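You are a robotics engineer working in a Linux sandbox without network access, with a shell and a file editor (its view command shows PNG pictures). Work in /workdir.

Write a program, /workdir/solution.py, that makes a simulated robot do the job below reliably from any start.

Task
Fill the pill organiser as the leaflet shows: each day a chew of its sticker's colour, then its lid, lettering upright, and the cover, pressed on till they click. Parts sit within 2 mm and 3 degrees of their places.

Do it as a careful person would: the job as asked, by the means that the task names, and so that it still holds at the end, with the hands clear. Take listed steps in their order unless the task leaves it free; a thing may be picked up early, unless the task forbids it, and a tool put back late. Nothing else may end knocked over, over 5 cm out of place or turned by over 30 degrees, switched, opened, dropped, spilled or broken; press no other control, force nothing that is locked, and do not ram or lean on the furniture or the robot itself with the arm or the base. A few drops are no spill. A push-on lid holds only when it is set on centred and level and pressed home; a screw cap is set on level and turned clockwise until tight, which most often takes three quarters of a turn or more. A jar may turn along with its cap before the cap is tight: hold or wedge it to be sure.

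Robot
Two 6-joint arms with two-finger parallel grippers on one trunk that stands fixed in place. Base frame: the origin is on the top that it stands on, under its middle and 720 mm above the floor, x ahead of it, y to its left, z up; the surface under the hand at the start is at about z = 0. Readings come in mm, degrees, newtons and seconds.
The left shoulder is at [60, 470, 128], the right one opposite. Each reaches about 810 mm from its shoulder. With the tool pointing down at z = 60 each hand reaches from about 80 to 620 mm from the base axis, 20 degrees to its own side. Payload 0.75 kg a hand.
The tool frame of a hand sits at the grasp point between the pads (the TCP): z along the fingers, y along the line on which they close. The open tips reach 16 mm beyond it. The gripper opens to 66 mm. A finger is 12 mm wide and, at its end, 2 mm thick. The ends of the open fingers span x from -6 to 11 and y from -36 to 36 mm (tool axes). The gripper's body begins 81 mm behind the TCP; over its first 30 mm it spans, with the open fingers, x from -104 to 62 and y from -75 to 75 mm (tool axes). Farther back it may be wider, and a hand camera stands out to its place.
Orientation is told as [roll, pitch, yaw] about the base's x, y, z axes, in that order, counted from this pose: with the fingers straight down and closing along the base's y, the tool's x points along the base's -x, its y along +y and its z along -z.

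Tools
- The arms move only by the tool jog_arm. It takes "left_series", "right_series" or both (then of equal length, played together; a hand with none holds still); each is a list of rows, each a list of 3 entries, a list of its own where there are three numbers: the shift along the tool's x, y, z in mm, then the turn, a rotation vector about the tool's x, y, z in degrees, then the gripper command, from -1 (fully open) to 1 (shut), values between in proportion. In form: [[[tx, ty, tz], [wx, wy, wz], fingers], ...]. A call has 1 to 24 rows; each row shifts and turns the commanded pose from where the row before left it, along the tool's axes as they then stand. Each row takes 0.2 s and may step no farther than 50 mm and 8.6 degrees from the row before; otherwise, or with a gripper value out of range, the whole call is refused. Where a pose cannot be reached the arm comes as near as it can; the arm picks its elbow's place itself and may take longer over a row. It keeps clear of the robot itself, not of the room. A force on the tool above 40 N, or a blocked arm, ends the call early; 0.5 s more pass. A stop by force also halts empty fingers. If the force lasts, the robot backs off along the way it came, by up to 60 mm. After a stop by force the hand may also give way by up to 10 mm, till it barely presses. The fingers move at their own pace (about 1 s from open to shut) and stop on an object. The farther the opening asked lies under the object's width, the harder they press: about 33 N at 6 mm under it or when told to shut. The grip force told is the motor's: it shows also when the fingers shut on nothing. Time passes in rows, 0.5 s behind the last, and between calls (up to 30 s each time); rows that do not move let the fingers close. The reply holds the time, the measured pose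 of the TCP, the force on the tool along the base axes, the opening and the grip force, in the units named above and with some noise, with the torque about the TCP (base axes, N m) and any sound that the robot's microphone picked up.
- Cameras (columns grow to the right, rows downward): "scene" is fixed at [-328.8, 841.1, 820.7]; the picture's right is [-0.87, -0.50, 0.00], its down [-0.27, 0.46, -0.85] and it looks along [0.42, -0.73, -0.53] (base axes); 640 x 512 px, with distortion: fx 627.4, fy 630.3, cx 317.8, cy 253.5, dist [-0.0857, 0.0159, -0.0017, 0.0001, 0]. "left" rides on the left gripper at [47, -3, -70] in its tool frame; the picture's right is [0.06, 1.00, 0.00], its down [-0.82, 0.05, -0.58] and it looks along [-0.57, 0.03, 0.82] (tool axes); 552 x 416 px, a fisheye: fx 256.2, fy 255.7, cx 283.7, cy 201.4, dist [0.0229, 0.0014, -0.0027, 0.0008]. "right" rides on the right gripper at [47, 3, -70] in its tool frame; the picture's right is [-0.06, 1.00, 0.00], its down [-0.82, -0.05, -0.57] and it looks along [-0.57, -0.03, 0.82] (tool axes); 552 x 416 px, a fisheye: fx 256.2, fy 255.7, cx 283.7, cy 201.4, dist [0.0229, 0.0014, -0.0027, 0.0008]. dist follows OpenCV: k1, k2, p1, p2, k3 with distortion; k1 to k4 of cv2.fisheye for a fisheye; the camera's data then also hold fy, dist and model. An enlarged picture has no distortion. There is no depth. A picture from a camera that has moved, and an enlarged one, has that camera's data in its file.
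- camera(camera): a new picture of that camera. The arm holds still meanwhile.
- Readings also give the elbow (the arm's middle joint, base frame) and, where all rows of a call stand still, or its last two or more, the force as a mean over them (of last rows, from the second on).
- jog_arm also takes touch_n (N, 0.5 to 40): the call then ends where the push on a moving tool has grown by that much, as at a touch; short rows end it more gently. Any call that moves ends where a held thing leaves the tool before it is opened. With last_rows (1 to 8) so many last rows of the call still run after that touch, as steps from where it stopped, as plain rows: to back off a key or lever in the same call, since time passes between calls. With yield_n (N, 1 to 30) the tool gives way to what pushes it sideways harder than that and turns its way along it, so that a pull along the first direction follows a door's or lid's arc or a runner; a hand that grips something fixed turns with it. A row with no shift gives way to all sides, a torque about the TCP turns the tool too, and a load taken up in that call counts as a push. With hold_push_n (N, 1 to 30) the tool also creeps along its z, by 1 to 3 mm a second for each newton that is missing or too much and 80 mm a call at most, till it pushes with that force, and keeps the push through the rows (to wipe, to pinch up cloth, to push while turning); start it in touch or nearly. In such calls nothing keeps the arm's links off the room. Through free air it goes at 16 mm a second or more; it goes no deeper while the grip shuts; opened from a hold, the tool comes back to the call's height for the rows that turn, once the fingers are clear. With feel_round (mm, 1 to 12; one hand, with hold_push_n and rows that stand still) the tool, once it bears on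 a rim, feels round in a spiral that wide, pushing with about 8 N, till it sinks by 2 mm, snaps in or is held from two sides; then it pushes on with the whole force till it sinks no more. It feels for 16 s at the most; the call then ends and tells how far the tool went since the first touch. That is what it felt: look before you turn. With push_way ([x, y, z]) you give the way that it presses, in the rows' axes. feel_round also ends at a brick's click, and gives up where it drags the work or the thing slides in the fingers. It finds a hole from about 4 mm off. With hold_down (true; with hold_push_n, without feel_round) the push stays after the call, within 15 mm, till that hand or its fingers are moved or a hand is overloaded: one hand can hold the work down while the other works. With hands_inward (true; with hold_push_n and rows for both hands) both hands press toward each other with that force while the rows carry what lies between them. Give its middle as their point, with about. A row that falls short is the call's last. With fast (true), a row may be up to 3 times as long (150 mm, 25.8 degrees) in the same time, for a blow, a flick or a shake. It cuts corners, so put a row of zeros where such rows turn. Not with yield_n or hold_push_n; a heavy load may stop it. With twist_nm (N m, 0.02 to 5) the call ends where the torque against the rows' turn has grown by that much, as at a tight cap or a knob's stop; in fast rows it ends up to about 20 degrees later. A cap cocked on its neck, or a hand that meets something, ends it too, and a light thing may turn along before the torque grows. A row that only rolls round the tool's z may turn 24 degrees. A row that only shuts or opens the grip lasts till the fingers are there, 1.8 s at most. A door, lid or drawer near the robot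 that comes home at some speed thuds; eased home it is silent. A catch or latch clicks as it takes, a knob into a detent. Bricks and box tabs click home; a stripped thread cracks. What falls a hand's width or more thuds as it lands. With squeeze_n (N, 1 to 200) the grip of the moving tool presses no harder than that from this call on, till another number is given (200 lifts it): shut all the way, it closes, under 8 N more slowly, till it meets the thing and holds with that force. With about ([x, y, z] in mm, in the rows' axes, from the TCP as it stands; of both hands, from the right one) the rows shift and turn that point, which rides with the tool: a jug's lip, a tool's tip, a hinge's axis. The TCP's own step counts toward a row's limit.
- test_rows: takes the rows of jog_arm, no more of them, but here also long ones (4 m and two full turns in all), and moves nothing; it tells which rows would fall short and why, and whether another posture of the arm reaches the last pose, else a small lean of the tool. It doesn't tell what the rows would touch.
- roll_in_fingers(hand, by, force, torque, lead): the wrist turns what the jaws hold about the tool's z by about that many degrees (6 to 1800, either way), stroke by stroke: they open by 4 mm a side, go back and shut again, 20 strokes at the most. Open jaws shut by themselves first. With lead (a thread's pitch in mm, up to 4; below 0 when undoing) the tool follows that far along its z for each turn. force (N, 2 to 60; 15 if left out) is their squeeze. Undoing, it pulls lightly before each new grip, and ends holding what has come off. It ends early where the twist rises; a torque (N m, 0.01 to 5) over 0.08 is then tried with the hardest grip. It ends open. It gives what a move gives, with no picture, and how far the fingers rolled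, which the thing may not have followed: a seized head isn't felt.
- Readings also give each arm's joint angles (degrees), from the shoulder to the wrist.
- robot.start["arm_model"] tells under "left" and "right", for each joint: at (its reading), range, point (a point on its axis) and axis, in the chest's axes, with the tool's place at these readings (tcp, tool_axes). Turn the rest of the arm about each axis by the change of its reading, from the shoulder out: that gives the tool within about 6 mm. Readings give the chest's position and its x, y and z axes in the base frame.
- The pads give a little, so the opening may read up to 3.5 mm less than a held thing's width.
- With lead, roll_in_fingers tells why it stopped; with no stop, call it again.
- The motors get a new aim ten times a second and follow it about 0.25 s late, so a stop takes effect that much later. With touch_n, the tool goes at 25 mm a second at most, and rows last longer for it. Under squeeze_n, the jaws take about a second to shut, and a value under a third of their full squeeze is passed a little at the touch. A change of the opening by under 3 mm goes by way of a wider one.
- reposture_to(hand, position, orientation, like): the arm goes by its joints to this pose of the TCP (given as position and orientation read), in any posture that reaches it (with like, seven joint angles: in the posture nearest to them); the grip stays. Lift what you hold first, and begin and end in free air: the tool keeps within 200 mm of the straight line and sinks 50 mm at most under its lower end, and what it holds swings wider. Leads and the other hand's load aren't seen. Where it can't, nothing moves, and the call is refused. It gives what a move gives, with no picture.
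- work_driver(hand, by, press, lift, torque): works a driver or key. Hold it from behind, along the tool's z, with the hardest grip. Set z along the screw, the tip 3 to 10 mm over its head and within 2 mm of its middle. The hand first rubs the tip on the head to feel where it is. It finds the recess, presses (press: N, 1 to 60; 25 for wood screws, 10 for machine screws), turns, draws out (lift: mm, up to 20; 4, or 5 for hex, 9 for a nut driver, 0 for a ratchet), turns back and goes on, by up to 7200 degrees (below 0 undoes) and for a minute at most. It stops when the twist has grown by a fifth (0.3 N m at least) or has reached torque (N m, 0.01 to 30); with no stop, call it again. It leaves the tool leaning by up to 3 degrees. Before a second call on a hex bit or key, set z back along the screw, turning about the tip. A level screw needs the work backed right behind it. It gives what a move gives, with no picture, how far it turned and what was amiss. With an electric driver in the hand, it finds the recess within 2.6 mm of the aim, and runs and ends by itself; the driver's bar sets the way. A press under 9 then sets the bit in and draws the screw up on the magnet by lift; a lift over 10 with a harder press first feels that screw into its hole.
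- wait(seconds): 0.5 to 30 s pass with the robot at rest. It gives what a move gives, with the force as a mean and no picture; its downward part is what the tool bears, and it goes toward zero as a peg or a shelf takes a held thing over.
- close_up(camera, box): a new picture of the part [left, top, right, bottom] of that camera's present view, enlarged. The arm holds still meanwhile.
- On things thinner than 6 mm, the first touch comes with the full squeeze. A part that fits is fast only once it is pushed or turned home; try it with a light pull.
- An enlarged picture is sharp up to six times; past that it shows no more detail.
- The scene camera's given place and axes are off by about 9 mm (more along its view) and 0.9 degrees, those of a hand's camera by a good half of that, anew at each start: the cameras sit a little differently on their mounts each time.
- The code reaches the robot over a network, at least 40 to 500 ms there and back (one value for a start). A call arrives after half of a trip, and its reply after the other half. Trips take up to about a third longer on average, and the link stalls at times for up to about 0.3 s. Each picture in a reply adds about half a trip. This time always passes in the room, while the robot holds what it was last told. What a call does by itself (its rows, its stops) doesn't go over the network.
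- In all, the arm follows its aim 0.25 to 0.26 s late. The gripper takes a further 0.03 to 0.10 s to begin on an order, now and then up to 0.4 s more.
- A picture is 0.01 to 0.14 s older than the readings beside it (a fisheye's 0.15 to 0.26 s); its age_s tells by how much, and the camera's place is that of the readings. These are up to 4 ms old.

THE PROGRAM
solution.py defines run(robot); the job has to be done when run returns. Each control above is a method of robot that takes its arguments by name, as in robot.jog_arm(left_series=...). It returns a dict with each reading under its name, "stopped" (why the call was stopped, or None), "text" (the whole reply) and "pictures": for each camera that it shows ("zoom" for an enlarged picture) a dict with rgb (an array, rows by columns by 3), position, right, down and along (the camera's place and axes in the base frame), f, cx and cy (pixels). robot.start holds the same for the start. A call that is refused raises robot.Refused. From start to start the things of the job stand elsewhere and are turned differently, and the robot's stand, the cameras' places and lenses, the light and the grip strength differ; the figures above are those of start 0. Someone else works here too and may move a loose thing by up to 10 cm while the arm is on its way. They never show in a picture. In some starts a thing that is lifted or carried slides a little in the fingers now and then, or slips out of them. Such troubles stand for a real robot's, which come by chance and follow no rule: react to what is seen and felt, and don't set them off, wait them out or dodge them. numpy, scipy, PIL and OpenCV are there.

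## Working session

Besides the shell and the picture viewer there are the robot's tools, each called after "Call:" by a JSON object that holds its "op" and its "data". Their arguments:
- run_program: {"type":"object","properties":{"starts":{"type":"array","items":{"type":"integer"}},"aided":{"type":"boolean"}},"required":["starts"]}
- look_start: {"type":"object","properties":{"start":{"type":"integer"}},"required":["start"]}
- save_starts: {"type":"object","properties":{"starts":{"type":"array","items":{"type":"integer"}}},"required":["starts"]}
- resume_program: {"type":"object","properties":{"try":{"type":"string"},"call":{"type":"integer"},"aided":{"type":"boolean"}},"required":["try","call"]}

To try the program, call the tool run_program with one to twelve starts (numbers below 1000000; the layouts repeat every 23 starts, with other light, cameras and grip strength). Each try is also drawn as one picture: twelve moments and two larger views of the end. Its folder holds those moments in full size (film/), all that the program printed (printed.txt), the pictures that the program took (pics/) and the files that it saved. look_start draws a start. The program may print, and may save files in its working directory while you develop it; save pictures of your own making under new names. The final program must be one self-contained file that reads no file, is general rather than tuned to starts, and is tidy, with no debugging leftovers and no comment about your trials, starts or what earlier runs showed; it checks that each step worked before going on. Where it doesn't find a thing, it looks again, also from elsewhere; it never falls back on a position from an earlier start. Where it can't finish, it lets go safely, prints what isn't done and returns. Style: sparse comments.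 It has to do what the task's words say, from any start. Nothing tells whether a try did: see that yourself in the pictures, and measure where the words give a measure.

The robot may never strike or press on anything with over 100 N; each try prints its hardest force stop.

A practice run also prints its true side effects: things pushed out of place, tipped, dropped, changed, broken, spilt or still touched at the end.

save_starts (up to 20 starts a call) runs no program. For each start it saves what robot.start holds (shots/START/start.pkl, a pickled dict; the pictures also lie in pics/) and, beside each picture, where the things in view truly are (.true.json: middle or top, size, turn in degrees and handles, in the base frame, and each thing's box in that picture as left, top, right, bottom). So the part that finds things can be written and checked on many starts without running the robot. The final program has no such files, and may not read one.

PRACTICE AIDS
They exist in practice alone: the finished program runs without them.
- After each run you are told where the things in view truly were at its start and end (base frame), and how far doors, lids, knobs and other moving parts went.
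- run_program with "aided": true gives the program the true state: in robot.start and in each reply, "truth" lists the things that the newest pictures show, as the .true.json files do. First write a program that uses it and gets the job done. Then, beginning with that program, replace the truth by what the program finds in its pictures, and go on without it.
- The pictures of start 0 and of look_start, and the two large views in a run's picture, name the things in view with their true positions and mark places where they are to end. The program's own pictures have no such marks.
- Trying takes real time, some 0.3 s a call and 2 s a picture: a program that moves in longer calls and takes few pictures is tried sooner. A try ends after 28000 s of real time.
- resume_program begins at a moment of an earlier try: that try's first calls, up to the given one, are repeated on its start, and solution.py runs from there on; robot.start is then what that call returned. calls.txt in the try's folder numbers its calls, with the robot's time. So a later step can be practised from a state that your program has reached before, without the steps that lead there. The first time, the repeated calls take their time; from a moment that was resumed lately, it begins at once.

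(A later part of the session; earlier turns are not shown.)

```bash
cd /workdir && cat src/40_arm.py src/50_world.py
```

```text
# ---------------------------------------------------------------- arms

JOINTS = [0, 1, 3, 4, 5, 6]
FRICTION = np.array([0.15, 0.65, 0.3, 0.17, 0.18, 0.22]) * DEG
JUDDER = np.array([0.04, 0.1, 0.12, 0.08, 0.1, 0.12]) * DEG
# What is learnt of an arm: joint offsets, sag of four joints, errors of the camera's mount and of the foot.
ARM_DOUBT = np.r_[np.array([1.2, 1.2, 1.5, 2, 2, 2]) * DEG, [0.002, 0.003, 0.01, 0.01],
                  spread(0.2, 0.4), spread(1.5, 0.15)]


class Arm:
    def __init__(self, robot, side):
        self.robot, self.side = robot, side
        start = robot.start
        model, chest = start["arm_model"][side], pose(start["chest position"], square_up(start["chest axes"]))
        self.zero = np.radians(model["at"])[JOINTS]
        self.limits = np.radians(model["range"])[JOINTS]
        self.points = apply(chest, model["point"])[JOINTS]
        self.axes = unit(np.array(model["axis"])[JOINTS] @ chest[:3, :3].T)
        self.tool = chest @ pose(model["tcp"], square_up(model["tool_axes"]))
        self.shoulder = self.points[1]
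        self.errors = np.zeros(len(ARM_DOUBT))
        self.lag, self.friction = np.zeros(6), FRICTION
        self.opening, self.white = 66.0, np.ones(3, np.float32)
        self.read(start)
        self.lens = Eye(start["pictures"][side])
        self.mount = self.told_mount = inv(self.chain(self.q)[0]) @ self.lens.place
        self.fingers_seen = 0.0

    def find_fingers(self, wide):
        """Corrects the camera's mount by where it sees the fingers, if they stand out better than before."""
        def fit(eye, guess, sigma, reach):
            return Fit(eye, lambda _: finger_edges(self.gap), guess, spread(sigma, 0.2), reach, TIP, blockers=eye.blockers[:0])

        guesses = [inv(self.told_mount) @ pose((0, 0, z)) for z in range(-21, 22, 3)]
        rough = max((fit(wide, guess, 4, 14) for guess in guesses), key=lambda fit: fit.share)
        fine = fit(self.look(apply(self.hand, [(4, -45, 16), (4, 45, 16), (4, 0, -10)])), rough.pose, 2, 2)
        if fine.share > self.fingers_seen:
            self.mount, self.fingers_seen = inv(fine.pose), fine.share

    def chain(self, q):
        """The tool's pose for these joint angles, and each joint's axis and place."""
        R, t, axes, points = np.eye(3), np.zeros(3), [], []
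        for axis, point, angle in zip(self.axes, self.points, q - self.zero):
            axes.append(R @ axis)
            points.append(R @ point + t)
            r = turn(axis * angle)
            t, R = t + R @ (point - r @ point), R @ r
        return pose(t, R) @ self.tool, np.array(axes), np.array(points)

    def true(self, q, errors=None):
        """Where the hand really is when the joints read q."""
        errors = self.errors if errors is None else errors
        T, axes, points = self.chain(q)
        weights = [(2, 6, points[1:3].mean(0)), (3, 8, points[2:5:2].mean(0)), (5, 10, (points[4] + T[:3, 3]) / 2)]
        load = np.zeros(6)
        for joints, newtons, at in weights:
            arm = at - points[:joints]
            load[:joints] += newtons / 1000 * (arm[:, 0] * axes[:joints, 1] - arm[:, 1] * axes[:joints, 0])
        return step(errors[16:]) @ self.chain(q + errors[:6] + np.r_[0, errors[6:10], 0] * load)[0]

    def jacobian(self, q, point):
        _, axes, points = self.chain(q)
        return np.vstack([np.cross(axes, point - points).T, axes.T])

    def solve(self, target, q, model=None):
        """Joint readings near q that put the hand at the target, or None."""
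        q = np.array(q)
        for _ in range(25):
            T = (model or self.true)(q)
            miss = np.r_[target[:3, 3] - T[:3, 3], unstep(target @ inv(T))[3:]]
            if np.abs(miss * [1, 1, 1, 200, 200, 200]).max() < 0.02:
                return q
            change = np.linalg.solve(self.jacobian(q, T[:3, 3]) + 1e-9 * np.eye(6), miss)
            q += change * min(1, 0.35 / np.abs(change).max())
            q[2] = max(q[2], 0.01)
        return None

    def posture(self, target, elbow=12 * DEG):
        """The elbow-up posture for a pose, or None where it is out of reach."""
        wrist = apply(target, (0, 0, -200)) - self.shoulder
        if np.linalg.norm(wrist) > 625:
            return None
        bend = 2 * np.arccos(min(np.linalg.norm(wrist) / 606, 0.97))
        rise = np.arctan2(wrist[2], np.hypot(*wrist[:2]))
        swing = np.arctan2(wrist[1], wrist[0]) * np.sign(self.axes[0, 2])
        q = np.array([swing, 79 * DEG - rise - bend / 2, bend, 0, np.pi / 2 + rise - bend / 2, 0])
        rest = inv(self.chain(q)[0]) @ target
        q[5] = heading(rest) * np.sign(self.axes[5] @ self.tool[:3, 2])
        q = self.solve(target, q)
        if q is None:
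            return None
        q[5] = wrap(q[5])
        inside = (q > self.limits[:, 0] + 4 * DEG).all() and (q < self.limits[:, 1] - 4 * DEG).all()
        return q if inside and q[2] > elbow and abs(q[3]) < 80 * DEG else None

    def read(self, reply):
        name = self.side + "_"
        told = pose(reply[name + "position"],
                    Rotation.from_euler("xyz", reply[name + "orientation"], degrees=True).as_matrix() @ DOWN)
        self.q = self.refined(told, np.radians(reply[name + "joint angles"])[JOINTS])
        self.gap, self.clicked = reply[name + "finger_gap"], "snap" in str(reply.get("heard"))

    def refined(self, told, q):
        """Joint angles made finer by the told pose, which has more digits."""
        T = self.chain(q)[0]
        weight = 1 / spread(0.07, 0.04)
        J = self.jacobian(q, T[:3, 3]) * weight[:, None]
        miss = np.r_[told[:3, 3] - T[:3, 3], unstep(told @ inv(T))[3:]] * weight
        return q + np.linalg.solve(J.T @ J + np.eye(6) / (0.3 * DEG) ** 2, J.T @ miss)

    @property
    def hand(self):
        return self.true(self.q)

    def camera(self, q=None, errors=None):
        errors = self.errors if errors is None else errors
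        slant = pose(TIP) @ step(errors[10:16]) @ pose(-TIP)
        return self.true(self.q if q is None else q, errors) @ slant @ self.mount

    def rows(self, commands):
        poses = [self.chain(q)[0] for q in [self.q + self.lag] + commands]
        steps = [unstep(inv(a) @ b) for a, b in zip(poses, poses[1:])]
        return [[v[:3].tolist(), np.degrees(v[3:]).tolist(), 1 - self.opening / 33] for v in steps]

    def jog(self, rows, **options):
        try:
            reply = self.robot.jog_arm(**{self.side + "_series": rows}, **options)
        except self.robot.Refused as refusal:
            raise Trouble(f"a move of the {self.side} arm was refused: {refusal}") from refusal
        self.read(reply)
        if reply["stopped"]:
            self.lag = np.zeros(6)
            raise Stop(f"the {self.side} arm was stopped: {reply['stopped']}")

    def follow(self, path):
        """Plays joint angles; each joint is led by its friction in the way it goes."""
        for first in range(0, len(path), 24):
            start, last, lead, commands = self.q, self.q, self.lag, []
            for q in path[first:first + 24]:
                going = np.abs(q - last) > 0.015 * DEG
                lead, last = np.where(going, np.sign(q - last) * self.friction, lead), np.where(going, q, last)
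                commands.append(last + lead)
            self.jog(self.rows(commands))
            self.note_lag(start, lead, commands[-1], 1.0)

    def nudge(self, q):
        """A small move. Half of the lead is taken back at its end, so that no joint creeps on later."""
        start, going = self.q, np.abs(q - self.q) > 0.015 * DEG
        q, lead = np.where(going, q, start), np.where(going, np.sign(q - start) * self.friction, self.lag)
        self.jog(self.rows([q + lead] * 3 + [q + lead / 2] * 2))
        short = np.clip((q - self.q) * np.sign(lead), -0.3 * DEG, 0.3 * DEG)
        self.friction = np.clip(self.friction + 0.15 * short * going, 0.4 * FRICTION, 1.6 * FRICTION)
        self.note_lag(start, lead, q + lead / 2, 0.5)

    def note_lag(self, start, lead, command, share):
        slid = (self.q - start) * np.sign(lead) > 0.1 * DEG
        self.lag = np.where(slid, share * np.sign(lead) * self.friction, np.clip(command - self.q, -self.friction, self.friction))

    def straight(self, q, target, stride):
        start = self.true(q)
        swing = unstep(inv(start) @ target)[3:]
        count = int(max(np.linalg.norm(target[:3, 3] - start[:3, 3]) / stride, np.linalg.norm(swing) / (6 * DEG))) + 1
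        path = []
        for share in np.arange(1, count + 1) / count:
            q = self.solve(pose(start[:3, 3] + share * (target[:3, 3] - start[:3, 3]),
                                start[:3, :3] @ turn(swing * share)), q)
            if q is None:
                raise Trouble(f"the {self.side} arm does not reach")
            path.append(q)
        return path

    def sweep(self, q, goal):
        """A way by the joints, in strides that the rows allow."""
        poses = [self.chain(q + (goal - q) * s)[0] for s in np.linspace(0, 1, 9)]
        steps = np.array([unstep(inv(a) @ b) for a, b in zip(poses, poses[1:])])
        count = int(8 * max(np.linalg.norm(steps[:, :3], axis=1).max() / 36,
                            np.linalg.norm(steps[:, 3:], axis=1).max() / (7.2 * DEG))) + 1
        return [q + (goal - q) * k / count for k in range(1, count + 1)]

    def run(self, path):
        """Follows a path and slows down at its end."""
        if path:
            before = path[-2] if len(path) > 1 else self.q
            self.follow(path[:-1] + [before + (path[-1] - before) * share for share in (0.6, 0.87, 0.97, 1)])

    def move(self, target, stride=20):
        self.run(self.straight(self.q, target, stride))

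    def route(self, target, height):
        """The way up to the tips' travelling height and across, and the way down to the target."""
        goal = self.posture(target, 4 * DEG)
        if goal is None:
            raise Trouble(f"the {self.side} arm does not reach")
        up, down = self.ascent(self.q, height), self.ascent(goal, height)
        out, back = ([path[-1]] + (self.aside(path[-1]) if np.abs(up[-1] - down[-1]).max() > 25 * DEG else [])
                     for path in (up, down))
        across = [self.ascent(q, height)[-1] for q in self.sweep(out[-1], back[-1])]
        return up[1:] + out[1:] + across + back[-2::-1], down[-2::-1]

    def ascent(self, q, height, stride=24):
        """Rises; at full stretch the hand also draws in toward the shoulder."""
        path = [q]
        while (lack := height - apply(T := self.true(path[-1]), TIP)[2]) > 1:
            inward = unit(np.r_[(self.shoulder - T[:3, 3])[:2], 0])
            for pull in (0, 0.25, 0.5, 0.85):
                q = self.solve(pose(inward * pull * stride + (0, 0, min(lack, stride))) @ T, path[-1])
                if q is not None and q[2] > min(14 * DEG, path[-1][2] - stride * DEG / 24) and abs(q[2] - path[-1][2]) < 15 * DEG:
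                    break
            else:
                break
            path.append(q)
        return path

    def aside(self, q):
        """Out from the shoulder or the trunk, to where the hand has room to turn."""
        hand = self.true(q)
        for centre, room in ((self.shoulder, 240), (np.zeros(3), 190)):
            away = (hand[:3, 3] - centre) * (1, 1, 0)
            if (lack := room - np.linalg.norm(away)) > 5:
                return self.straight(q, pose(lack * unit(away)) @ hand, 24)
        return []

    def travel(self, target, height, descend=True):
        across, down = self.route(target, height)
        self.run(across + down * descend)

    def lift(self, height):
        """Goes up, slowly at first."""
        slow = self.ascent(self.q, min(height, apply(self.hand, TIP)[2] + 14), 3)
        self.run(slow[1:] + self.ascent(slow[-1], height)[1:])

    def can_travel(self, target, height):
        """Whether the robot keeps clear of itself on the way there."""
        try:
            path = sum(self.route(target, height), [])
        except Trouble:
            return False
        rows = self.rows(path[::-(len(path) // 24 + 1)][::-1])
        return "short" not in self.robot.test_rows(**{self.side + "_series": rows})["text"]

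    def settle(self, target, point=TIP, within=0.7, slack=(0.8, 15, 25), tries=10):
        """Nudges the fewest joints that bring the point of the hand to its place in the target pose.

        slack weighs an error in height, a radian of tilt and a radian of yaw against a mm sideways.
        """
        weight = np.r_[1, 1, slack[0], slack[1], slack[1], slack[2]]
        for k in range(tries + 1):
            hand = self.hand
            at = apply(hand, point)
            miss = np.r_[apply(target, point) - at, unstep(target @ inv(hand))[3:]] * weight
            there = np.linalg.norm(miss) < within
            if (there and k) or k == tries:
                return np.linalg.norm(miss)
            J, choices = self.jacobian(self.q, at) * weight[:, None], []
            for used in list(itertools.product((0, 1), repeat=6))[1:]:
                part = J * used
                change = np.linalg.solve(part.T @ part + 3 ** 2 * np.eye(6), part.T @ miss)
                judder = JUDDER * np.where(change * self.lag > 0, 0.7, 1.2) * np.linalg.norm(part, axis=0)
                choices.append((np.sum((miss - J @ change) ** 2) + np.sum(judder ** 2), change))
            change = min(choices, key=lambda choice: choice[0])[1]
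            reach = np.abs(J @ change / weight * [1, 1, 1, 250, 250, 250]).max()
            self.nudge(self.q + change * (0 if there else min(0.9, 15 / reach)))

    def fingers(self, opening, squeeze=None):
        self.opening = float(np.clip(opening, 0, 66))
        self.jog(self.rows([self.q + self.lag] * 2), **({"squeeze_n": squeeze} if squeeze else {}))

    def press(self, force):
        """Pushes straight down, feeling round where it bears on a rim."""
        try:
            self.jog(self.rows([self.q + self.lag] * 3), hold_push_n=force, push_way=(-self.hand[2, :3]).tolist(), feel_round=3)
        except Stop:
            pass
        self.lag = np.zeros(6)

    def look(self, points=None):
        """A picture from the hand's camera, enlarged to the given points if there are any."""
        if points is None:
            eye = Eye(self.robot.camera(camera=self.side)["pictures"][self.side])
        else:
            at = self.lens.project(apply(inv(self.camera()), points))
            low, high = np.maximum(at.min(0), (60, 0)), np.minimum(at.max(0), self.lens.size - (60, 0))
            half = np.clip((high - low).max() / 2, 45, 150)
            middle = np.clip((low + high) / 2, half, self.lens.size - half)
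            box = [int(v) for v in np.r_[middle - half, middle + half]]
            eye = Eye(self.robot.close_up(camera=self.side, box=box)["pictures"]["zoom"])
        eye.rgb /= self.white
        eye.arm, eye.q, eye.place = self, self.q, self.camera()
        eye.blockers = carried(inv(eye.place) @ self.hand, finger_solids(self.gap), 0.7)
        return eye


# ---------------------------------------------------------------- self-calibration

class Reckoning:
    """Learns both arms' errors and the organiser's place from things seen standing on the table."""

    def __init__(self, arms, organiser):
        self.arms, self.sightings = arms, []
        self.first = np.r_[np.zeros(2 * len(ARM_DOUBT)), organiser[:2, 3], heading(organiser)]
        self.prior = np.diag(1 / np.r_[ARM_DOUBT, ARM_DOUBT, 40, 40, 10 * DEG] ** 2)
        self.state, self.info, self.pull = self.first, self.prior, np.zeros(len(self.first))
        self.solve()

    def own(self, arm):
        return self.arms.index(arm) * len(ARM_DOUBT) + np.arange(len(ARM_DOUBT))

    def solve(self):
        self.cov = np.linalg.inv(self.info)
        self.state = self.first + self.cov @ self.pull
        self.organiser = flat(*self.state[-3:-1], 0, self.state[-1])
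        for arm in self.arms:
            arm.errors = self.state[self.own(arm)]

    def linear(self, arm, q, seen, pivot, loose):
        """How far the sighting is off its place, and how that changes with the state."""
        def miss(state):
            found = arm.camera(q, state[self.own(arm)]) @ seen
            place = flat(*found[:2, 3], 0, heading(found)) if loose else flat(*state[-3:-1], 0, state[-1])
            return unstep(pose(-pivot) @ inv(place) @ found @ pose(pivot))
        now, slope = miss(self.state), np.zeros((6, len(self.state)))
        for k in [*self.own(arm), -3, -2, -1]:
            slope[:, k] = (miss(self.state + 1e-5 * np.eye(len(self.state))[k]) - now) / 1e-5
        return now, slope

    def learn(self, arm, q, fit, loose=False):
        noise = 2.5 * np.linalg.inv(fit.info + np.diag(1 / spread(50, 50) ** 2)) + np.diag(spread(0.6, 0.18) ** 2)
        sighting = (arm, q, fit.pose, fit.pivot, loose), noise
        if self.add(*sighting, gate=5):
            self.sightings.append(sighting)
            self.solve()
            return True
        return False

    def add(self, sighting, noise, gate=np.inf):
        rows = slice(2, 5) if sighting[-1] else slice(0, 6)
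        miss, slope = (a[rows] for a in self.linear(*sighting))
        noise = noise[rows, rows]
        if miss @ np.linalg.solve(noise + slope @ self.cov @ slope.T, miss) > gate ** 2 * len(miss):
            return False
        weighted = np.linalg.solve(noise, slope).T
        self.info = self.info + weighted @ slope
        self.pull = self.pull + weighted @ (slope @ (self.state - self.first) - miss)
        return True

    def rework(self):
        self.info, self.pull = self.prior, 0 * self.pull
        for sighting in self.sightings:
            self.add(*sighting)
        self.solve()

    def doubt(self, arm, q, place, pivot, loose=False):
        """The spread to expect of a thing's pose in the camera."""
        _, slope = self.linear(arm, q, inv(arm.camera(q)) @ place, np.array(pivot, float), loose)
        return np.sqrt(np.diag(slope @ self.cov @ slope.T) + spread(1.0, 0.3) ** 2)
```

```bash
cd /workdir && cat src/55_table.py src/57_plan.py
```

```text
# ---------------------------------------------------------------- the table

class Table:
    """The loose and the seated parts, and the room that pictures have shown to be empty."""

    def __init__(self, reckoning):
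        self.reckoning, self.parts, self.seated, self.views = reckoning, [], [], []
        self.colours = []

    def solids(self, without=None, organiser=ORGANISER):
        return np.vstack([carried(self.reckoning.organiser, organiser)]
                         + [carried(part.place, part.kind.solid) for part in self.parts + self.seated if part is not without])

    def twins(self, part):
        """The known parts and stickers whose colour could be taken for this part's."""
        known = [(other.kind.hues.get(other.name, np.nan), carried(other.place, other.kind.solid, 3))
                 for other in self.parts + self.seated]
        known += [(CHEW.hues[name], carried(self.reckoning.organiser @ pose(sticker(day)), block(-7, 7, -7, 7, -1, 1)))
                  for day, name in enumerate(self.colours)]
        return np.vstack([WALLS[:0]] + [solid for hue, solid in known if abs(wrap(hue - part.kind.hues[part.name], 360)) < 28])

    def note(self, eye):
        ground = ground_chroma(eye)
        self.views.append((eye, ground))
        for part in [part for part in self.parts if part.kind is not COVER]:
            rgb, seen = eye.colours(apply(part.place, patch((-12, 12), (-12, 12), 10)))
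            if seen.all() and bare(rgb, ground).mean() > 0.9 and sharpness(eye, part.place) > 0.3 * part.weight:
                self.parts.remove(part)
        built = carried(self.reckoning.organiser, np.vstack([ORGANISER[:1], block(-16, 40, -132, 132, 0, 48)]))
        for spot in spot_parts(eye):
            if not hidden(apply(spot.place, [spot.kind.pivot]), eye.place[:3, 3], built)[0]:
                self.merge(spot)

    def merge(self, spot):
        for part in self.parts:
            if np.linalg.norm((part.place - spot.place)[:2, 3]) < (200 if spot.kind is part.kind is COVER else 19):
                if spot.weight > 0.7 * part.weight:
                    part.kind, part.name, part.weight = spot.kind, spot.name, spot.weight
                    part.place = min(spot.kind.alike(spot.place), key=lambda place: apart(place, part.place)[1])
                return
        self.parts.append(spot)

    def forget(self, part):
        self.parts = [other for other in self.parts if other is not part]

    def candidates(self, kind, name):
        found = [part for part in self.parts if part.kind is kind and part.name == name]
        best = max([part.weight for part in found], default=0)
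        return [part for part in found if part.weight >= min(0.3, best)]

    def risk(self, points, without, organiser=ORGANISER):
        """For each set of points, how near it comes to things and how much of it is in unseen room."""
        gaps = clearance(points, self.solids(without, organiser)).min(1)
        empty = np.zeros(points.shape[:2], bool)
        for eye, ground in self.views:
            rgb, seen = eye.colours(points)
            empty |= seen & bare(rgb, ground)
        return (6 - gaps).clip(0) ** 2 / 5 + 50 * (gaps < -1) + 15 * (1 - empty.mean(1))

    def free_spots(self, part):
        """Clear places that both arms reach, the roomiest first."""
        spots = plan_grid((220, 0), (140, 160), 20, 0).reshape(-1, 3)
        cost = sum(self.risk(spots[:, None] + patch((-size, size), (-size, size), 6, 7), part)
                   for size in part.kind.half.max() + np.array([12, 24, 40]))
        cost += np.linalg.norm(spots - (180, -20, 0), axis=1) / 80
        return spots[np.argsort(cost)[:6]]


# ---------------------------------------------------------------- planning

TILTS, STEEPEST = (0, 8, -8, 15, -15, 22, -22, 30, -30, 37, -37), (-47, 39)
# Tilt, sideways lean and play between the fingers, for taking a fallen part.
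TO_TURN = [(tilt, 0, 11) for tilt in STEEPEST]
IN_THE_OPEN = TO_TURN + [(tilt, 0, play) for tilt in (0, 15, -15, 30, -30) for play in (11, 5)]
IN_A_CELL = [(tilt, lean, 3.2) for tilt in (0, 12, -12) for lean in (0, 4, -4, 8, -8, 12, -12)]


class Hold:
    """An arm, and its hand's pose in a part's frame."""

    def __init__(self, arm, tips, width, play):
        self.arm, self.width, self.opening = arm, width, min(66, width + play)
        self.grasp = tips @ pose(axes=DOWN) @ pose(-TIP)
        self.points = apply(self.grasp, hand_points(self.opening))
        self.tilt, self.across = np.degrees(np.arcsin(-tips[2, 0].clip(-1, 1))), abs(tips[1, 1]) < 0.5


def plain_hold(arm, kind, yaw, tilt):
    """A hold for a standing part. On a lid the fingers stay above the plug, and a steep hold is off its middle."""
    across, shift, depth = yaw % 180 == 90, 0, kind.depth
    if kind is LID and abs(tilt) >= 30:
        shift = np.sign(tilt) * (abs(tilt) - 29)
    elif kind is LID and not across:
        depth -= 5 * abs(np.sin(tilt * DEG))
    tips = flat(0, 0, kind.top - depth, yaw * DEG) @ pose((shift, 0, 0), turn((0, tilt * DEG, 0)))
    return Hold(arm, tips, kind.size[0 if across else 1], 13)


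def odd_holds(arm, kind, place, styles):
    """Holds for a part that lies anyhow, about each of its axes that is roughly level."""
    up = place[2, :3]
    for k, sign in itertools.product(range(3 if kind is CHEW else 2), (1, -1)):
        y = sign * np.eye(3)[k]
        if abs(y @ up) < 0.6:
            x = unit(np.cross(y, up))
            for tilt, lean, play in styles:
                axes = np.c_[x, y, np.cross(x, y)] @ turn((0, tilt * DEG, 0)) @ turn((lean * DEG, 0, 0))
                surface = np.min(kind.size / 2 / (np.abs(axes[:, 2]) + 1e-9))
                for back in {max(0, min(1.5, surface - 4)), max(0, surface - 3.6)}:
                    yield Hold(arm, pose(kind.middle + back * axes[:, 2], axes), kind.size[k], play)


def laid(kind, grip):
    """How a hand with this grip can lay a part on the table, and how many quarter turns that is from upright."""
    for face in np.vstack([np.eye(3)[::-1], -np.eye(3)]):
        x, y, z = grip[:3, :3] @ face
        tilt = np.degrees(np.arctan2(x, -z))
        if abs(y) < 0.5 and STEEPEST[0] - 10 < tilt < STEEPEST[1] + 10:
            place = pose(axes=turn((0, np.clip(tilt, *STEEPEST) * DEG, 0)) @ DOWN) @ grip
            points = apply(place, vertices(kind.solid))
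            return pose(-np.r_[points.mean(0)[:2], points[:, 2].min()]) @ place, 1 - face[2]


def outlook(x, y, z, yaw, pitch):
    return flat(x, y, z, yaw * DEG) @ pose(axes=turn((0, pitch * DEG, 0)) @ DOWN)


def strain(arm, hand):
    """How awkward a pose is for the arm. An elbow that sticks out sideways could meet a wall."""
    q, above = arm.posture(hand), arm.posture(raised(hand, 15), 6 * DEG)
    if q is None or above is None:
        return np.inf
    elbow, roll, body = q[2] / DEG, abs(q[5]) / DEG, apply(hand, (0, 0, -70))[:2]
    cramp = max(0, 182 - np.linalg.norm(body - arm.shoulder[:2])) / 3 + max(0, 100 - np.linalg.norm(body)) / 10
    cramp += max(0, abs(arm.chain(q)[2][2, 1]) - abs(arm.shoulder[1]) - 30) ** 2 / 100
    return max(0, 52 - elbow) ** 2 / 45 + max(0, elbow - 145) ** 2 / 30 + max(0, roll - 150) / 10 + cramp


class Planner:
    def __init__(self, arms, table):
        self.arms, self.table, self.shunned = arms, table, []
        self.holds = {kind: [plain_hold(arm, kind, yaw, tilt) for arm in arms for yaw in yaws for tilt in TILTS]
                      for kind, yaws in ((CHEW, [0]), (LID, [0, 90, 180, 270]), (COVER, [0]))}

    def shun(self, arm, hand, cost):
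        self.shunned.append((arm, inv(hand), cost))

    def cost(self, hold, place):
        hand = place @ hold.grasp
        return strain(hold.arm, hand) + sum(cost for arm, back, cost in self.shunned if arm is hold.arm
                                            and np.abs(unstep(back @ hand) / spread(6, 4)).max() < 1)

    def takes(self, part):
        """For each hold, its cost and the best of the part's like poses."""
        found = [(hold, place, cost) for hold in self.holds[part.kind] for place in part.kind.alike(part.place)
                 if (cost := self.cost(hold, place)) < np.inf]
        risks = self.table.risk(np.array([apply(place, hold.points) for hold, place, _ in found]), part) if found else []
        ways = [(hold, (cost + risk + abs(hold.tilt) / 25, place)) for (hold, place, cost), risk in zip(found, risks)]
        return dict(sorted(ways, key=lambda way: -way[1][0]))

    def gives(self, kind, seat):
        """The same for the seat. A camera that stands out beyond the organiser's end sees little of it."""
        middle, ways = self.table.reckoning.organiser[:2, 3], []
        for hold in self.holds[kind]:
            if kind.lean[0] <= round(hold.tilt) <= kind.lean[1] and not hold.across:
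                for place in kind.alike(seat)[::max(1, kind.turns // 2)]:
                    blind = np.linalg.norm(apply(place @ hold.grasp, (47, 0, -70))[:2] - middle) > 135
                    if (cost := self.cost(hold, place)) < np.inf:
                        ways.append((hold, (cost + 1.5 * blind + abs(hold.tilt) / 25, place)))
        return dict(sorted(ways, key=lambda way: -way[1][0]))

    def plan(self, parts, seat):
        """The part, its hold, and its poses where it lies and where it goes: its seat or a resting place."""
        gives, takes = self.gives(parts[0].kind, seat), {part: self.takes(part) for part in parts}
        direct = [(cost + gives[hold][0] - part.place[1, 3] / 300, part, hold, place, gives[hold][1])
                  for part in parts for hold, (cost, place) in takes[part].items() if hold in gives]
        best = min(direct, key=lambda way: way[0], default=(np.inf,))
        easiest = min([(cost, k) for k, part in enumerate(parts) for cost, _ in takes[part].values()], default=None)
        if easiest is not None and gives and best[0] > easiest[0] + min(cost for cost, _ in gives.values()) + 3.5:
            part = parts[easiest[1]]
            best = min(best, self.relay(part, takes[part], gives), key=lambda way: way[0])
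        if best[0] == np.inf:
            raise Impasse(f"the {parts[0]} is out of reach")
        return best[1:]

    def rests(self, part):
        for rank, spot in enumerate(self.table.free_spots(part)):
            for yaw in np.arange(0, 360, 45) * DEG:
                yield rank / 5, flat(*spot, yaw)

    def relay(self, part, takes, gives):
        """A place to put the part down, from which it can be taken to its seat."""
        takes, gives = (sorted(ways.items(), key=lambda way: way[1][0])[:4] for ways in (takes, gives))
        best = (np.inf,)
        for extra, rest in self.rests(part):
            there, onward = ([cost + self.cost(hold, rest) for hold, (cost, _) in ways] for ways in (takes, gives))
            hold, (_, place) = takes[np.argmin(there)]
            if (cost := 3 + extra + min(there) + min(onward)) < best[0]:
                best = cost, part, hold, place, rest
        return best

    def odd_takes(self, part, place, styles):
        """The holds for a fallen part, each with its cost. Those that can turn it upright come cheaper."""
        holds = [hold for arm in self.arms for hold in odd_holds(arm, part.kind, place, styles)]
        risks = self.table.risk(np.array([apply(place, hold.points) for hold in holds]), part,
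                                WALLS if styles is IN_A_CELL else ORGANISER)
        ways = []
        for hold, risk in zip(holds, risks):
            if risk < 50 and (cost := self.cost(hold, place)) < np.inf:
                lie, turns = laid(part.kind, inv(hold.grasp))
                tips = hold.grasp @ pose(TIP)
                cost += np.linalg.norm(tips[:3, 3] - part.kind.middle) / 4 + 4 * (1 - (lie @ tips)[2, 2] ** 2)
                ways.append((cost + risk + 9 * turns, hold))
        return sorted(ways, key=lambda way: way[0])

    def righting(self, part):
        x, y, z = apply(inv(self.table.reckoning.organiser) @ part.place, part.kind.middle)
        sunk = abs(x - CELL_X) < 20 and abs(y) < 124 and z < RIM
        ways = self.odd_takes(part, part.place, IN_A_CELL if sunk and part.kind is CHEW else IN_THE_OPEN)
        if not ways:
            raise Impasse(f"the {part} has fallen where the fingers cannot take it")
        return ways[0][1]

    def landings(self, part, arm, grip):
        """Poses in which to leave a held part, the best first. One that is not upright must let it be turned further."""
        lie, turns = laid(part.kind, grip)
        rests = [(extra + min(200, strain(arm, rest @ lie @ inv(grip))), rest @ lie) for extra, rest in self.rests(part)]
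        risks = self.table.risk(np.array([apply(rest @ inv(grip), hand_points(arm.gap + 11)) for _, rest in rests]), part)
        rests = sorted(((cost + risk, rest) for (cost, rest), risk in zip(rests, risks)), key=lambda way: way[0])[:20]
        if turns:
            rests = [(cost + min([99] + [way[0] for way in self.odd_takes(part, rest, TO_TURN)]), rest) for cost, rest in rests]
        return [rest for _, rest in sorted(rests, key=lambda way: way[0])]

    def viewpoints(self, at):
        """An arm, and poses from which its camera looks down on a point from three sides."""
        offers = []
        for arm in self.arms:
            chosen = []
            for side in (20, 140, 260):
                slant = pose(at, turn((0, 0, side * DEG)) @ turn((0, 22 * DEG, 0)))
                hands = [slant @ outlook(0, 0, 0, roll, 15) @ pose(-TIP - (0, 0, 80)) for roll in range(0, 360, 30)]
                costs = self.table.risk(np.array([apply(hand, hand_points(66)) for hand in hands]), None)
                costs += [strain(arm, hand) + 10 * (1 + hand[2, 2]) for hand in hands]
                chosen.append((min(costs.min(), 50), hands[costs.argmin()]))
            offers.append((sum(cost for cost, _ in chosen), arm, [hand for cost, hand in chosen if cost < 50]))
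        return min(offers, key=lambda offer: offer[0])[1:]
```

```bash
cd /workdir && cat src/60_job.py
```

```text
# ---------------------------------------------------------------- the job

# Where a hand looks from: x, y, z, yaw, pitch.
OUTLOOKS = {"right": [(330, -100, 200, 0, 10), (400, -200, 250, 90, 10), (300, -120, 150, 160, 0), (200, -130, 250, 90, 15),
                      (200, -250, 250, 90, 10), (440, -400, 270, 0, 10), (250, -470, 270, 0, 10)],
            "left": [(290, 20, 190, -10, 10), (370, 120, 240, -90, 10), (270, 10, 150, -160, 0), (170, 130, 260, -90, 15),
                     (210, 310, 260, -90, 10), (400, 280, 270, -20, 10)]}
SHIFTS = [(0, 0, 0, 0, 0), (-40, 40, 30, 35, 5), (30, 20, -20, -35, -5)]
# Heights of the fingertips.
TRAVEL, HOVER, DEEPEST = 72, 65, 17.8


def surroundings(organiser, seat):
    return apply(organiser @ pose((0, seat[1, 3], 17)), corners((42, 54), 18))


def near_seat(off, share):
    """Whether a part is within this share of what is allowed."""
    return np.less(apart(off, np.eye(4)), (2 * share, 3 * DEG * share)).all()


def to_floor(part, found, seat, camera):
    """A chew known to stand on the floor is slid there along the line of sight, and its print scaled to suit."""
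    ray = apply(found, CHEW.pivot) - camera[:3, 3]
    further = -(inv(seat) @ found)[2, 3] / ray[2]
    part.lettering.scale *= 1 + further
    return pose(further * ray) @ found


class Job:
    def __init__(self, robot):
        self.robot, self.arms = robot, [Arm(robot, side) for side in OUTLOOKS]
        self.arm, self.out = self.arms[0], set(self.arms)
        self.reckoning = self.table = self.planner = None
        # The part in the fingers, and the one that has been touched and is not yet known to be well placed.
        self.held = self.astray = None
        self.steps = [(CHEW, day) for day in range(7)] + [(LID, day) for day in range(7)] + [(COVER, 3)]
        self.flaws = []

    @property
    def organiser(self):
        return self.reckoning.organiser

    def park(self, arm):
        arm.travel(outlook(300, 0.9 * arm.shoulder[1], 250, 0, 0), 130)
        self.out.discard(arm)

    def use(self, arm):
        for other in self.out - {arm}:
            self.park(other)
        self.arm, self.out = arm, {arm}

    # ------------------------------------------------------------ looking round

    def visit(self, arm, hand, height):
        """Takes the open hand to a pose, if it can get there."""
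        self.use(arm)
        arm.opening = 66
        if free := arm.can_travel(hand, height):
            arm.travel(hand, height)
        return free

    def tour(self, shift):
        for arm in self.arms:
            for view in OUTLOOKS[arm.side]:
                if self.visit(arm, outlook(*(view + np.multiply(shift, (1, np.sign(arm.shoulder[1]), 1, 1, 1)))), 130):
                    eye = arm.look()
                    if not self.reckoning and arm.fingers_seen < 0.97:
                        arm.find_fingers(eye)
                    yield eye

    def survey(self):
        eyes = []
        for shift in SHIFTS:
            eyes += self.tour(shift)
            if found := first_sight(eyes):
                break
        else:
            raise Impasse("the organiser was not found")
        eye, fit = found
        self.reckoning = Reckoning(self.arms, eye.place @ fit.pose)
        self.table = Table(self.reckoning)
        self.planner = Planner(self.arms, self.table)
        plan = apply(self.organiser, patch((-40, 40), (-130, 130), RIM))
        eyes.sort(key=lambda other: (other is not eye, other.arm is not eye.arm,
                                     -other.colours(plan)[1].mean() * sharpness(other, self.organiser)))
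        near = [eye for eye in eyes if self.sight_organiser(eye) is not None]
        self.reckoning.rework()
        for arm in self.arms:
            arm.white = white_balance([eye for eye in near if eye.arm is arm], self.organiser)
        for eye in eyes:
            eye.rgb /= eye.arm.white
        self.take_stock(eyes)
        self.table.colours = [sticker_colour(near, self.organiser, day) for day in range(7)]

    def take_stock(self, eyes):
        for eye in eyes:
            eye.place = eye.arm.camera(eye.q)
            eye.blockers = np.vstack([eye.blockers, carried(inv(eye.place) @ self.organiser, ORGANISER, -0.5)])
            self.table.note(eye)
        for cover in spot_cover(eyes, self.organiser):
            self.table.merge(cover)

    def find(self, kind, name):
        for shift in SHIFTS[1:] + SHIFTS[:1]:
            if not self.table.candidates(kind, name):
                self.take_stock(list(self.tour(shift)))
        return self.table.candidates(kind, name)

    def sight_organiser(self, eye, guess=None, blockers=()):
        """The organiser's pose as this picture shows it, or None."""
        arm, pivot = eye.arm, np.array([0, 0, 20.0])
        doubt = self.reckoning.doubt(arm, eye.q, self.organiser, pivot)
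        seen = inv(arm.camera(eye.q)) @ (self.organiser if guess is None else guess)
        lids = [carried(seen @ inv(self.organiser) @ part.place, LID.solid, 1) for part in self.table.seated if part.kind is LID]
        options = {"pivot": pivot, "blockers": np.vstack([eye.blockers, *blockers, *lids])}
        reach = np.linalg.norm(doubt[:2])
        strip = Fit(eye, strip_edges, seen, 3 * doubt, min(30, 6 * reach), **options)
        fit = max((Fit(eye, organiser_edges, start, k * doubt, min(30, times * reach), **options)
                   for start, k, times in ((seen, 2, 3), (seen, 4, 6), (strip.pose, 3, 0.6))), key=lambda fit: fit.score)
        if doubt[1] > 6:
            fit = slide_along(eye, fit, 2 * doubt)
        if fit.share < 0.55 or fit.count < (40 if reach < 6 else 250):
            return None
        if guess is None and not self.reckoning.learn(arm, eye.q, fit):
            return None
        eye.place = arm.camera(eye.q)
        return eye.place @ fit.pose

    def measure(self, eye, part, place, sigma, reach, blockers=None):
        """Fits the part's outline, starting from where it is thought to be."""
        kind, (inside, outside) = part.kind, part.colours(eye, place)
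        tint = eye.haze(inside, outside) if kind is COVER else eye.tint(vivid(inside), dull(outside))
        return Fit(eye, kind.edges, inv(eye.place) @ place, sigma, reach, kind.pivot, tint, blockers)

    def recognise(self, eye, part, place, sigma, reach, blockers=None):
        """The pose of a part that has been seen closely before: by its lettering, or else by its outline."""
        if part.lettering:
            seen, likeness = part.lettering.match(eye, inv(eye.place) @ place, sigma, reach)
            if likeness > 0.7:
                return eye.place @ seen
        fit = self.measure(eye, part, place, sigma, reach, blockers)
        return eye.place @ fit.pose if fit.share > 0.45 else None

    # ------------------------------------------------------------ picking up

    def still_there(self, part):
        """Looks down on the part, and notes what else has changed nearby."""
        kind, name, planned = part.kind, part.name, part.place
        part.weight = min(part.weight, 0.3)
        self.table.note(self.arm.look())
        return (part in self.table.parts and (part.kind, part.name) == (kind, name)
                and np.less(apart(part.place, planned), (10, 20 * DEG)).all())

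    def locate(self, part, sigma, reach, learn=True):
        arm, kind = self.arm, part.kind
        eye = arm.look(None if kind is COVER else apply(part.place, corners(kind.half, kind.top, 16)))
        fit = self.measure(eye, part, part.place, sigma, reach)
        inside, outside = part.colours(eye, eye.place @ fit.pose)
        if fit.share < 0.55 or abs(chroma(vivid(inside)) - chroma(dull(outside))) < (0.045 if kind is COVER else 0.12):
            self.table.forget(part)
            raise Trouble(f"the {part} is not where it was")
        if learn:
            self.reckoning.learn(arm, eye.q, fit, loose=True)
        found = arm.camera() @ fit.pose
        part.place = pose(apply(found, kind.pivot), levelled(found)[:3, :3]) @ pose(-kind.pivot)
        part.lettering = Lettering(eye, kind, inv(arm.camera()) @ part.place) if kind is CHEW else None
        return eye

    def pick(self, part):
        arm, kind, grasp = self.arm, part.kind, part.hold.grasp
        eye = self.locate(part, spread((6, 6, 3), (1, 1, 6)), 9)
        if kind is LID and apart(turned := bar_side(eye, part.place), part.place)[1] > 1:
            part.place = turned
            raise Trouble(f"the {part} lies the other way round")
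        arm.travel(raised(part.place @ grasp, kind.depth + 8), HOVER)
        self.locate(part, spread((3, 3, 1.5), (0.6, 0.6, 3)), 4)
        arm.settle(raised(part.place @ grasp, kind.depth + 4), within=1.5)
        arm.move(raised(part.place @ grasp, 1))
        for again in (True, True, False):
            arm.settle(part.place @ grasp)
            if kind is CHEW:
                self.locate(part, spread((1.5, 1.5, 0.4), (0.3, 0.3, 2)), 3, learn=False)
            self.grip(part)
            x, y, z = (grasp @ part.grip)[:3, 3]
            if not again or np.linalg.norm((x / 2, y / 2, z)) < 0.2 * kind.depth + 0.3:
                return
            self.held = None
            arm.fingers(part.hold.opening)

    def grip(self, part):
        arm, grasp = self.arm, part.hold.grasp
        self.table.forget(part)
        self.astray = part
        arm.fingers(0, part.kind.squeeze)
        if not self.gripping(part):
            raise Trouble(f"the {part} was missed")
        # The fingers centre the part and square it up.
        x, _, z, _, pitch, _ = unstep(pose(-TIP) @ inv(arm.hand) @ part.place @ grasp @ pose(TIP))
        part.grip, self.held = pose(TIP) @ step([x, 0, z, 0, pitch, 0]) @ pose(-TIP) @ inv(grasp), part

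    def gripping(self, part):
        return self.arm.opening == 0 and -4.5 < self.arm.gap - part.hold.width < 2.5

    def check_grip(self, eye):
        """Sees how the part lies in the fingers."""
        arm, part = self.arm, self.held
        thought = arm.hand @ part.grip
        loose = spread((0.8, 2, 2), (3, 1, 1)) if part.hold.across else spread((2, 0.8, 2), (1, 3, 1))
        found = self.recognise(eye, part, thought, spread(0.4, 0.7) if part.lettering else loose, 5)
        if found is not None and part.lettering and np.linalg.norm((found - thought)[:3, 3]) > 1:
            found = self.recognise(eye, part, thought, loose, 5)
        if found is None or not self.gripping(part):
            raise Trouble(f"the {part} has shifted in the fingers")
        part.grip = inv(arm.hand) @ found

    # ------------------------------------------------------------ putting down

    def carry(self, place, above):
        arm, part = self.arm, self.held
        arm.travel(raised(place, above) @ inv(part.grip), TRAVEL)
        if not self.gripping(part):
            raise Trouble(f"the {part} slipped out")

    def sight(self, seat, organiser=None):
        """Compares the held part with the organiser in one picture; gives the organiser's pose."""
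        arm, part = self.arm, self.held
        kind, near = part.kind, self.organiser if organiser is None else organiser
        if kind is COVER:
            eye, held = arm.look(), []
        else:
            eye = arm.look(np.vstack([apply(arm.hand @ part.grip, corners(kind.half, kind.top, 5)), surroundings(near, seat)]))
            self.check_grip(eye)
            held = [carried(inv(eye.place) @ arm.hand @ part.grip, kind.solid, 1)]
        organiser = self.sight_organiser(eye, organiser, held)
        if organiser is None:
            raise Trouble("the organiser is not seen well enough")
        return organiser

    def steer(self, place, above, within, tries=14):
        grip = self.held.grip
        slack = (0.5, 40, 90) if self.held.kind is COVER else (0.5 if above else 1, 10, 25)
        self.arm.settle(raised(place, above) @ inv(grip), grip[:3, 3], within, slack, tries)

    def let_go(self, opening):
        self.arm.fingers(opening)
        self.held = None
        self.arm.lift(HOVER)

    def put_down(self, place):
        arm, part = self.arm, self.held
        arm.travel(raised(place, 8) @ inv(part.grip), TRAVEL)
        if arm.gap < 5:
            raise Trouble(f"the {part} slipped out")
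        self.steer(place, 2, 2, 4)
        self.steer(place, 0, 1.0, 3)
        part.place = arm.hand @ part.grip
        self.let_go(arm.gap + 11)

    def set_aside(self):
        """Leaves the held part on a clear piece of the table."""
        part = self.held
        rests = self.planner.landings(part, self.arm, part.grip)
        rest = next((rest for rest in rests if self.reaches(rest @ inv(part.grip))), None)
        if rest is None:
            raise Trouble(f"there is no room to put the {part} down")
        self.put_down(rest)

    def stands(self, part):
        part.place, part.weight = flat(*part.place[:2, 3], 0, heading(part.place)), 1.0
        self.table.parts.append(part)
        self.astray = None

    def seated(self, part, seat):
        part.place = self.organiser @ seat
        self.table.seated.append(part)
        self.held = self.astray = None
        self.steps.pop(0)

    def inspect(self, part, seat):
        """The organiser's pose, and that of the released part as seen from its seat."""
        eye = self.arm.look(surroundings(self.organiser, seat))
        organiser = self.sight_organiser(eye, self.organiser)
        if organiser is None:
            raise Trouble("the organiser is not seen well enough")
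        blockers = np.vstack([eye.blockers, carried(inv(eye.place) @ organiser, WALLS[:-1], 0.3)])
        reach = 8 if part.kind is CHEW else 2.5
        found = self.recognise(eye, part, organiser @ seat, spread((3, 3, 0.2), (0.4, 0.4, 4)), reach, blockers)
        if found is None:
            raise Trouble(f"the {part} is not seen in its place")
        if part.kind is CHEW:
            found = to_floor(part, found, organiser @ seat, eye.place)
        off = inv(organiser @ seat) @ found
        return organiser, flat(*apply(off, part.kind.pivot)[:2], 0, heading(off))

    # ------------------------------------------------------------ chews

    def tip_height(self, organiser):
        return apply(inv(organiser) @ self.arm.hand, TIP)[2]

    def touch_down(self, seat, organiser):
        """Lowers the chew till it is on the cell's floor, or sinks no further."""
        arm, part, heights = self.arm, self.held, [np.inf]
        for _ in range(3):
            self.steer(organiser @ seat, 0, 0.8, 1)
            organiser = self.sight(seat, organiser)
            heights.append((inv(organiser @ seat) @ arm.hand @ part.grip)[2, 3])
            blocked = heights[-2] - 0.4 < heights[-1] < 2.5
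            if heights[-1] < 0 or blocked:
                part.grip = inv(arm.hand) @ to_floor(part, arm.hand @ part.grip, organiser @ seat, arm.camera())
            if heights[-1] < 1 or blocked:
                break
        return organiser

    def set_chew(self, seat, organiser):
        """Even a short fall makes a chew bounce, but fingers that open too deep in the cell jam in its rim."""
        arm, part = self.arm, self.held
        for _ in range(4):
            self.steer(organiser @ seat, 2.5, 0.7, 8)
            organiser = self.touch_down(seat, organiser)
            off, tips = inv(organiser @ seat) @ arm.hand @ part.grip, self.tip_height(organiser)
            if near_seat(off, 0.55) and off[2, 3] < 1.5 or tips < DEEPEST:
                break
        if tips < DEEPEST:
            self.steer(organiser @ seat, off[2, 3] + DEEPEST + 1 - tips, 0.7)
        arm.fingers(arm.gap + 3.2)
        if arm.gap < arm.opening - 1.1:
            arm.fingers(arm.gap - 0.5)
        self.held = None

    def reach_in(self, part, seat, organiser, off, lean):
        """Brings the open fingers round a chew in its cell. They lean toward the cell's middle, to clear the rim."""
        arm, depth = self.arm, CHEW_TOP - CHEW.depth

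        def hand(above):
            side = off[1, 3]
            tips = pose((0, -np.clip(side / 8, -0.5, 0.5), depth + above), turn((np.clip(side * lean, -0.24, 0.24), 0, 0)))
            return organiser @ seat @ off @ tips @ pose((0, 0, -depth)) @ part.hold.grasp

        arm.opening = part.hold.width + 3.2
        arm.move(hand(10), 8)
        organiser, off = self.inspect(part, seat)
        arm.settle(hand(6), within=0.6)
        arm.settle(hand(2.5), within=0.8, tries=3)
        arm.settle(hand(0), within=0.8, tries=3)
        return organiser, off

    def seat_chew(self, seat):
        """True if the chew ends in the middle of its cell."""
        arm, part, shallowest = self.arm, self.held, FLOOR + CHEW_TOP - 2
        self.carry(self.organiser @ seat, RIM - FLOOR + 7)
        organiser = self.sight(seat)
        arm.move(raised(organiser @ seat, 7) @ inv(part.grip), 7)
        self.set_chew(seat, self.sight(seat, organiser))
        for share, lean in zip(np.linspace(0.6, 0.92, 9), itertools.cycle((0.05, 0.035, 0.07))):
            organiser, off = self.inspect(part, seat)
            if near_seat(off, share) or self.tip_height(organiser) > shallowest:
                arm.lift(HOVER)
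                organiser, off = self.inspect(part, seat)
                if near_seat(off, max(share, 0.8)):
                    return True
                organiser, off = self.reach_in(part, seat, organiser, off, lean)
            if self.tip_height(organiser) < shallowest:
                part.place = organiser @ seat @ off
                self.grip(part)
                self.set_chew(seat, organiser)
        arm.lift(HOVER)
        return near_seat(self.inspect(part, seat)[1], 1)

    # ------------------------------------------------------------ lids and cover

    def snap_on(self, seat, rise, force):
        arm, part = self.arm, self.held
        if part.kind is COVER:
            arm.move(raised(arm.hand, 12))
            self.check_grip(arm.look())
        self.carry(self.organiser @ seat, rise + 7)
        organiser = None
        for _ in range(3):
            organiser = self.sight(seat, organiser)
            arm.move(raised(organiser @ seat, rise + 2.5) @ inv(part.grip), 8)
            if part.kind is COVER:
                organiser = self.sight(seat, organiser)
            self.steer(organiser @ seat, rise + 2, 0.9)
            arm.follow(arm.straight(arm.q, raised(organiser @ seat, 1.5) @ inv(part.grip), 3))
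            if not arm.clicked:
                arm.press(force)
            if arm.clicked:
                self.seated(part, seat)
                return self.let_go(part.hold.opening)
            arm.move(raised(organiser @ seat, rise + 7) @ inv(part.grip), 8)
        raise Trouble(f"the {part} did not click")

    def lid_sits(self, part, seat):
        for height in (HOVER, HOVER + 15):
            self.arm.lift(height)
            with contextlib.suppress(Trouble):
                if near_seat(self.inspect(part, seat)[1], 1):
                    return True
        return False

    # ------------------------------------------------------------ fallen parts

    def wide_looks(self, places):
        for place in places:
            arm, hands = self.planner.viewpoints(np.r_[place[:2, 3], 70])
            yield from (arm.look() for hand in hands if self.visit(arm, hand, 130))
        yield from self.tour(SHIFTS[0])

    def examine(self, part, spot):
        """The part's pose, if it lies near that spot."""
        (arm, hands), eyes = self.planner.viewpoints(spot), []
        for hand in hands:
            if self.visit(arm, hand, 100):
                eyes.append(arm.look(spot + corners((40, 40), 15)))
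                self.sight_organiser(eyes[-1])
        for eye in eyes:
            eye.place = arm.camera(eye.q)
        place = lying_pose(part, eyes, self.table.twins(part), self.table.solids(organiser=WALLS))
        if place is not None and part.kind is LID:
            return bar_side(max(eyes, key=lambda eye: unit(inv(place) @ eye.place[:, 3])[2]), place)
        return place

    def search(self, part):
        """Looks for a part by its colour, however it lies."""
        tried = []
        for eye in self.wide_looks([self.arm.hand, part.place]):
            for spot in stray_spots(eye, part, self.table.twins(part), self.organiser)[:2]:
                if sum(np.linalg.norm(spot - other) < 25 for other in tried) < 2:
                    tried.append(spot)
                    if (place := self.examine(part, spot)) is not None:
                        return place
        return None

    def close_in(self, part):
        """Corrects a fallen part's pose from one close look."""
        kind, middle = part.kind, apply(part.place, part.kind.middle)
        view = Silhouette(self.arm.look(apply(part.place, vertices(kind.solid, -14))), part, self.table.twins(part))
        if not view.found:
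            raise Trouble(f"the {part} is not where it was")
        part.place, _ = match_silhouettes(kind, [view], self.table.solids(organiser=WALLS), part.place[None, :3, :3],
                                          middle, np.repeat((30, 3e4), 3))

    def rescue(self, part):
        """One move toward getting a stray part to stand on the table again. False if it is not found."""
        place = None if part.kind is COVER else self.search(part)
        if place is None:
            self.astray = None
            return False
        part.place = place
        if place[2, 2] > np.cos(9 * DEG) and place[2, 3] < 4:
            self.stands(part)
            return True
        self.astray, part.hold = part, self.planner.righting(part)
        arm, grasp = part.hold.arm, part.hold.grasp
        self.use(arm)
        self.planner.shun(arm, place @ grasp, 3)
        if self.reaches(place @ grasp):
            arm.opening = part.hold.opening
            arm.travel(place @ grasp @ pose((0, 0, -25)), TRAVEL + 15)
            self.close_in(part)
            arm.settle(part.place @ grasp @ pose((0, 0, -16)), within=0.8)
            arm.move(part.place @ grasp @ pose((0, 0, -1)), 5)
            arm.settle(part.place @ grasp, tries=4)
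            self.grip(part)
            self.set_aside()
        return True

    # ------------------------------------------------------------ the steps

    def reaches(self, hand):
        clear = self.arm.can_travel(hand, TRAVEL)
        if not clear:
            self.planner.shun(self.arm, hand, 20)
        return clear

    def attempt(self, kind, day):
        """One try at a step, or at something that has to come before it."""
        name = {CHEW: self.table.colours[day], LID: DAYS[day], COVER: "clear"}[kind]
        if not (parts := self.find(kind, name)):
            if not self.rescue(Part(kind, name, self.organiser)):
                raise Impasse(f"no {name} {kind.name} was found")
            return
        part, part.hold, part.place, goal = self.planner.plan(parts, self.organiser @ kind.seat(day))
        arm, grasp, seat = part.hold.arm, part.hold.grasp, inv(self.organiser) @ goal
        self.use(arm)
        if not self.reaches(part.place @ grasp):
            return
        arm.opening = part.hold.opening
        arm.travel(part.place @ grasp, TRAVEL, descend=False)
        if not self.still_there(part) or not self.reaches(goal @ grasp):
            return
        self.planner.shun(arm, part.place @ grasp, 2)
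        self.pick(part)
        if goal[2, 3] == 0:
            self.put_down(goal)
            self.stands(part)
        elif kind is CHEW:
            if not self.seat_chew(seat):
                self.flaws.append(f"{DAYS[day]}'s chew is off the middle of its cell")
            self.seated(part, seat)
        elif kind is LID:
            self.snap_on(seat, PLUG, 15)
            if not self.lid_sits(part, seat):
                self.flaws.append(f"{DAYS[day]}'s lid clicked, but was not seen in its place")
        else:
            self.snap_on(seat, RIM - PLUG + LID_TOP - SHOULDER, 20)

    def release(self):
        """Empties the hand and takes it up clear of everything."""
        arm = self.arm
        if arm.opening == 0 and self.held and arm.gap > 5:
            self.set_aside()
        elif arm.opening == 0:
            self.let_go(arm.gap + 3.2)
        arm.lift(HOVER)
        self.held, arm.opening = None, 66
        arm.lift(110)

    def recover(self):
        self.release()
        if self.table and not self.astray:
            self.table.note(self.arm.look())

    def work(self):
        effort, upset = collections.Counter(), False
        while self.steps:
            kind, day = self.steps[0]
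            effort[kind, day] += 4 if upset else 1
            if effort[kind, day] > 50:
                raise Impasse(f"the {kind.name} could not be put in its place")
            try:
                if upset:
                    self.recover()
                upset = False
                if not self.table:
                    self.survey()
                elif self.astray:
                    self.rescue(self.astray)
                else:
                    self.attempt(kind, day)
            except Trouble as trouble:
                print("Trying again:", trouble)
                upset = True

    def withdraw(self):
        for _ in range(3):
            with contextlib.suppress(Trouble):
                self.release()
                for arm in list(self.out):
                    self.park(arm)
                return

    def undone(self):
        return self.flaws + ["the cover" if kind is COVER else f"{DAYS[day]}'s {kind.name}" for kind, day in self.steps]


def run(robot):
    job = Job(robot)
    try:
        job.work()
    except Exception as reason:
        print("Stopped:", reason)
    job.withdraw()
    print("Not done: " + "; ".join(job.undone()) if job.undone() else "The organiser is filled and closed.")
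```

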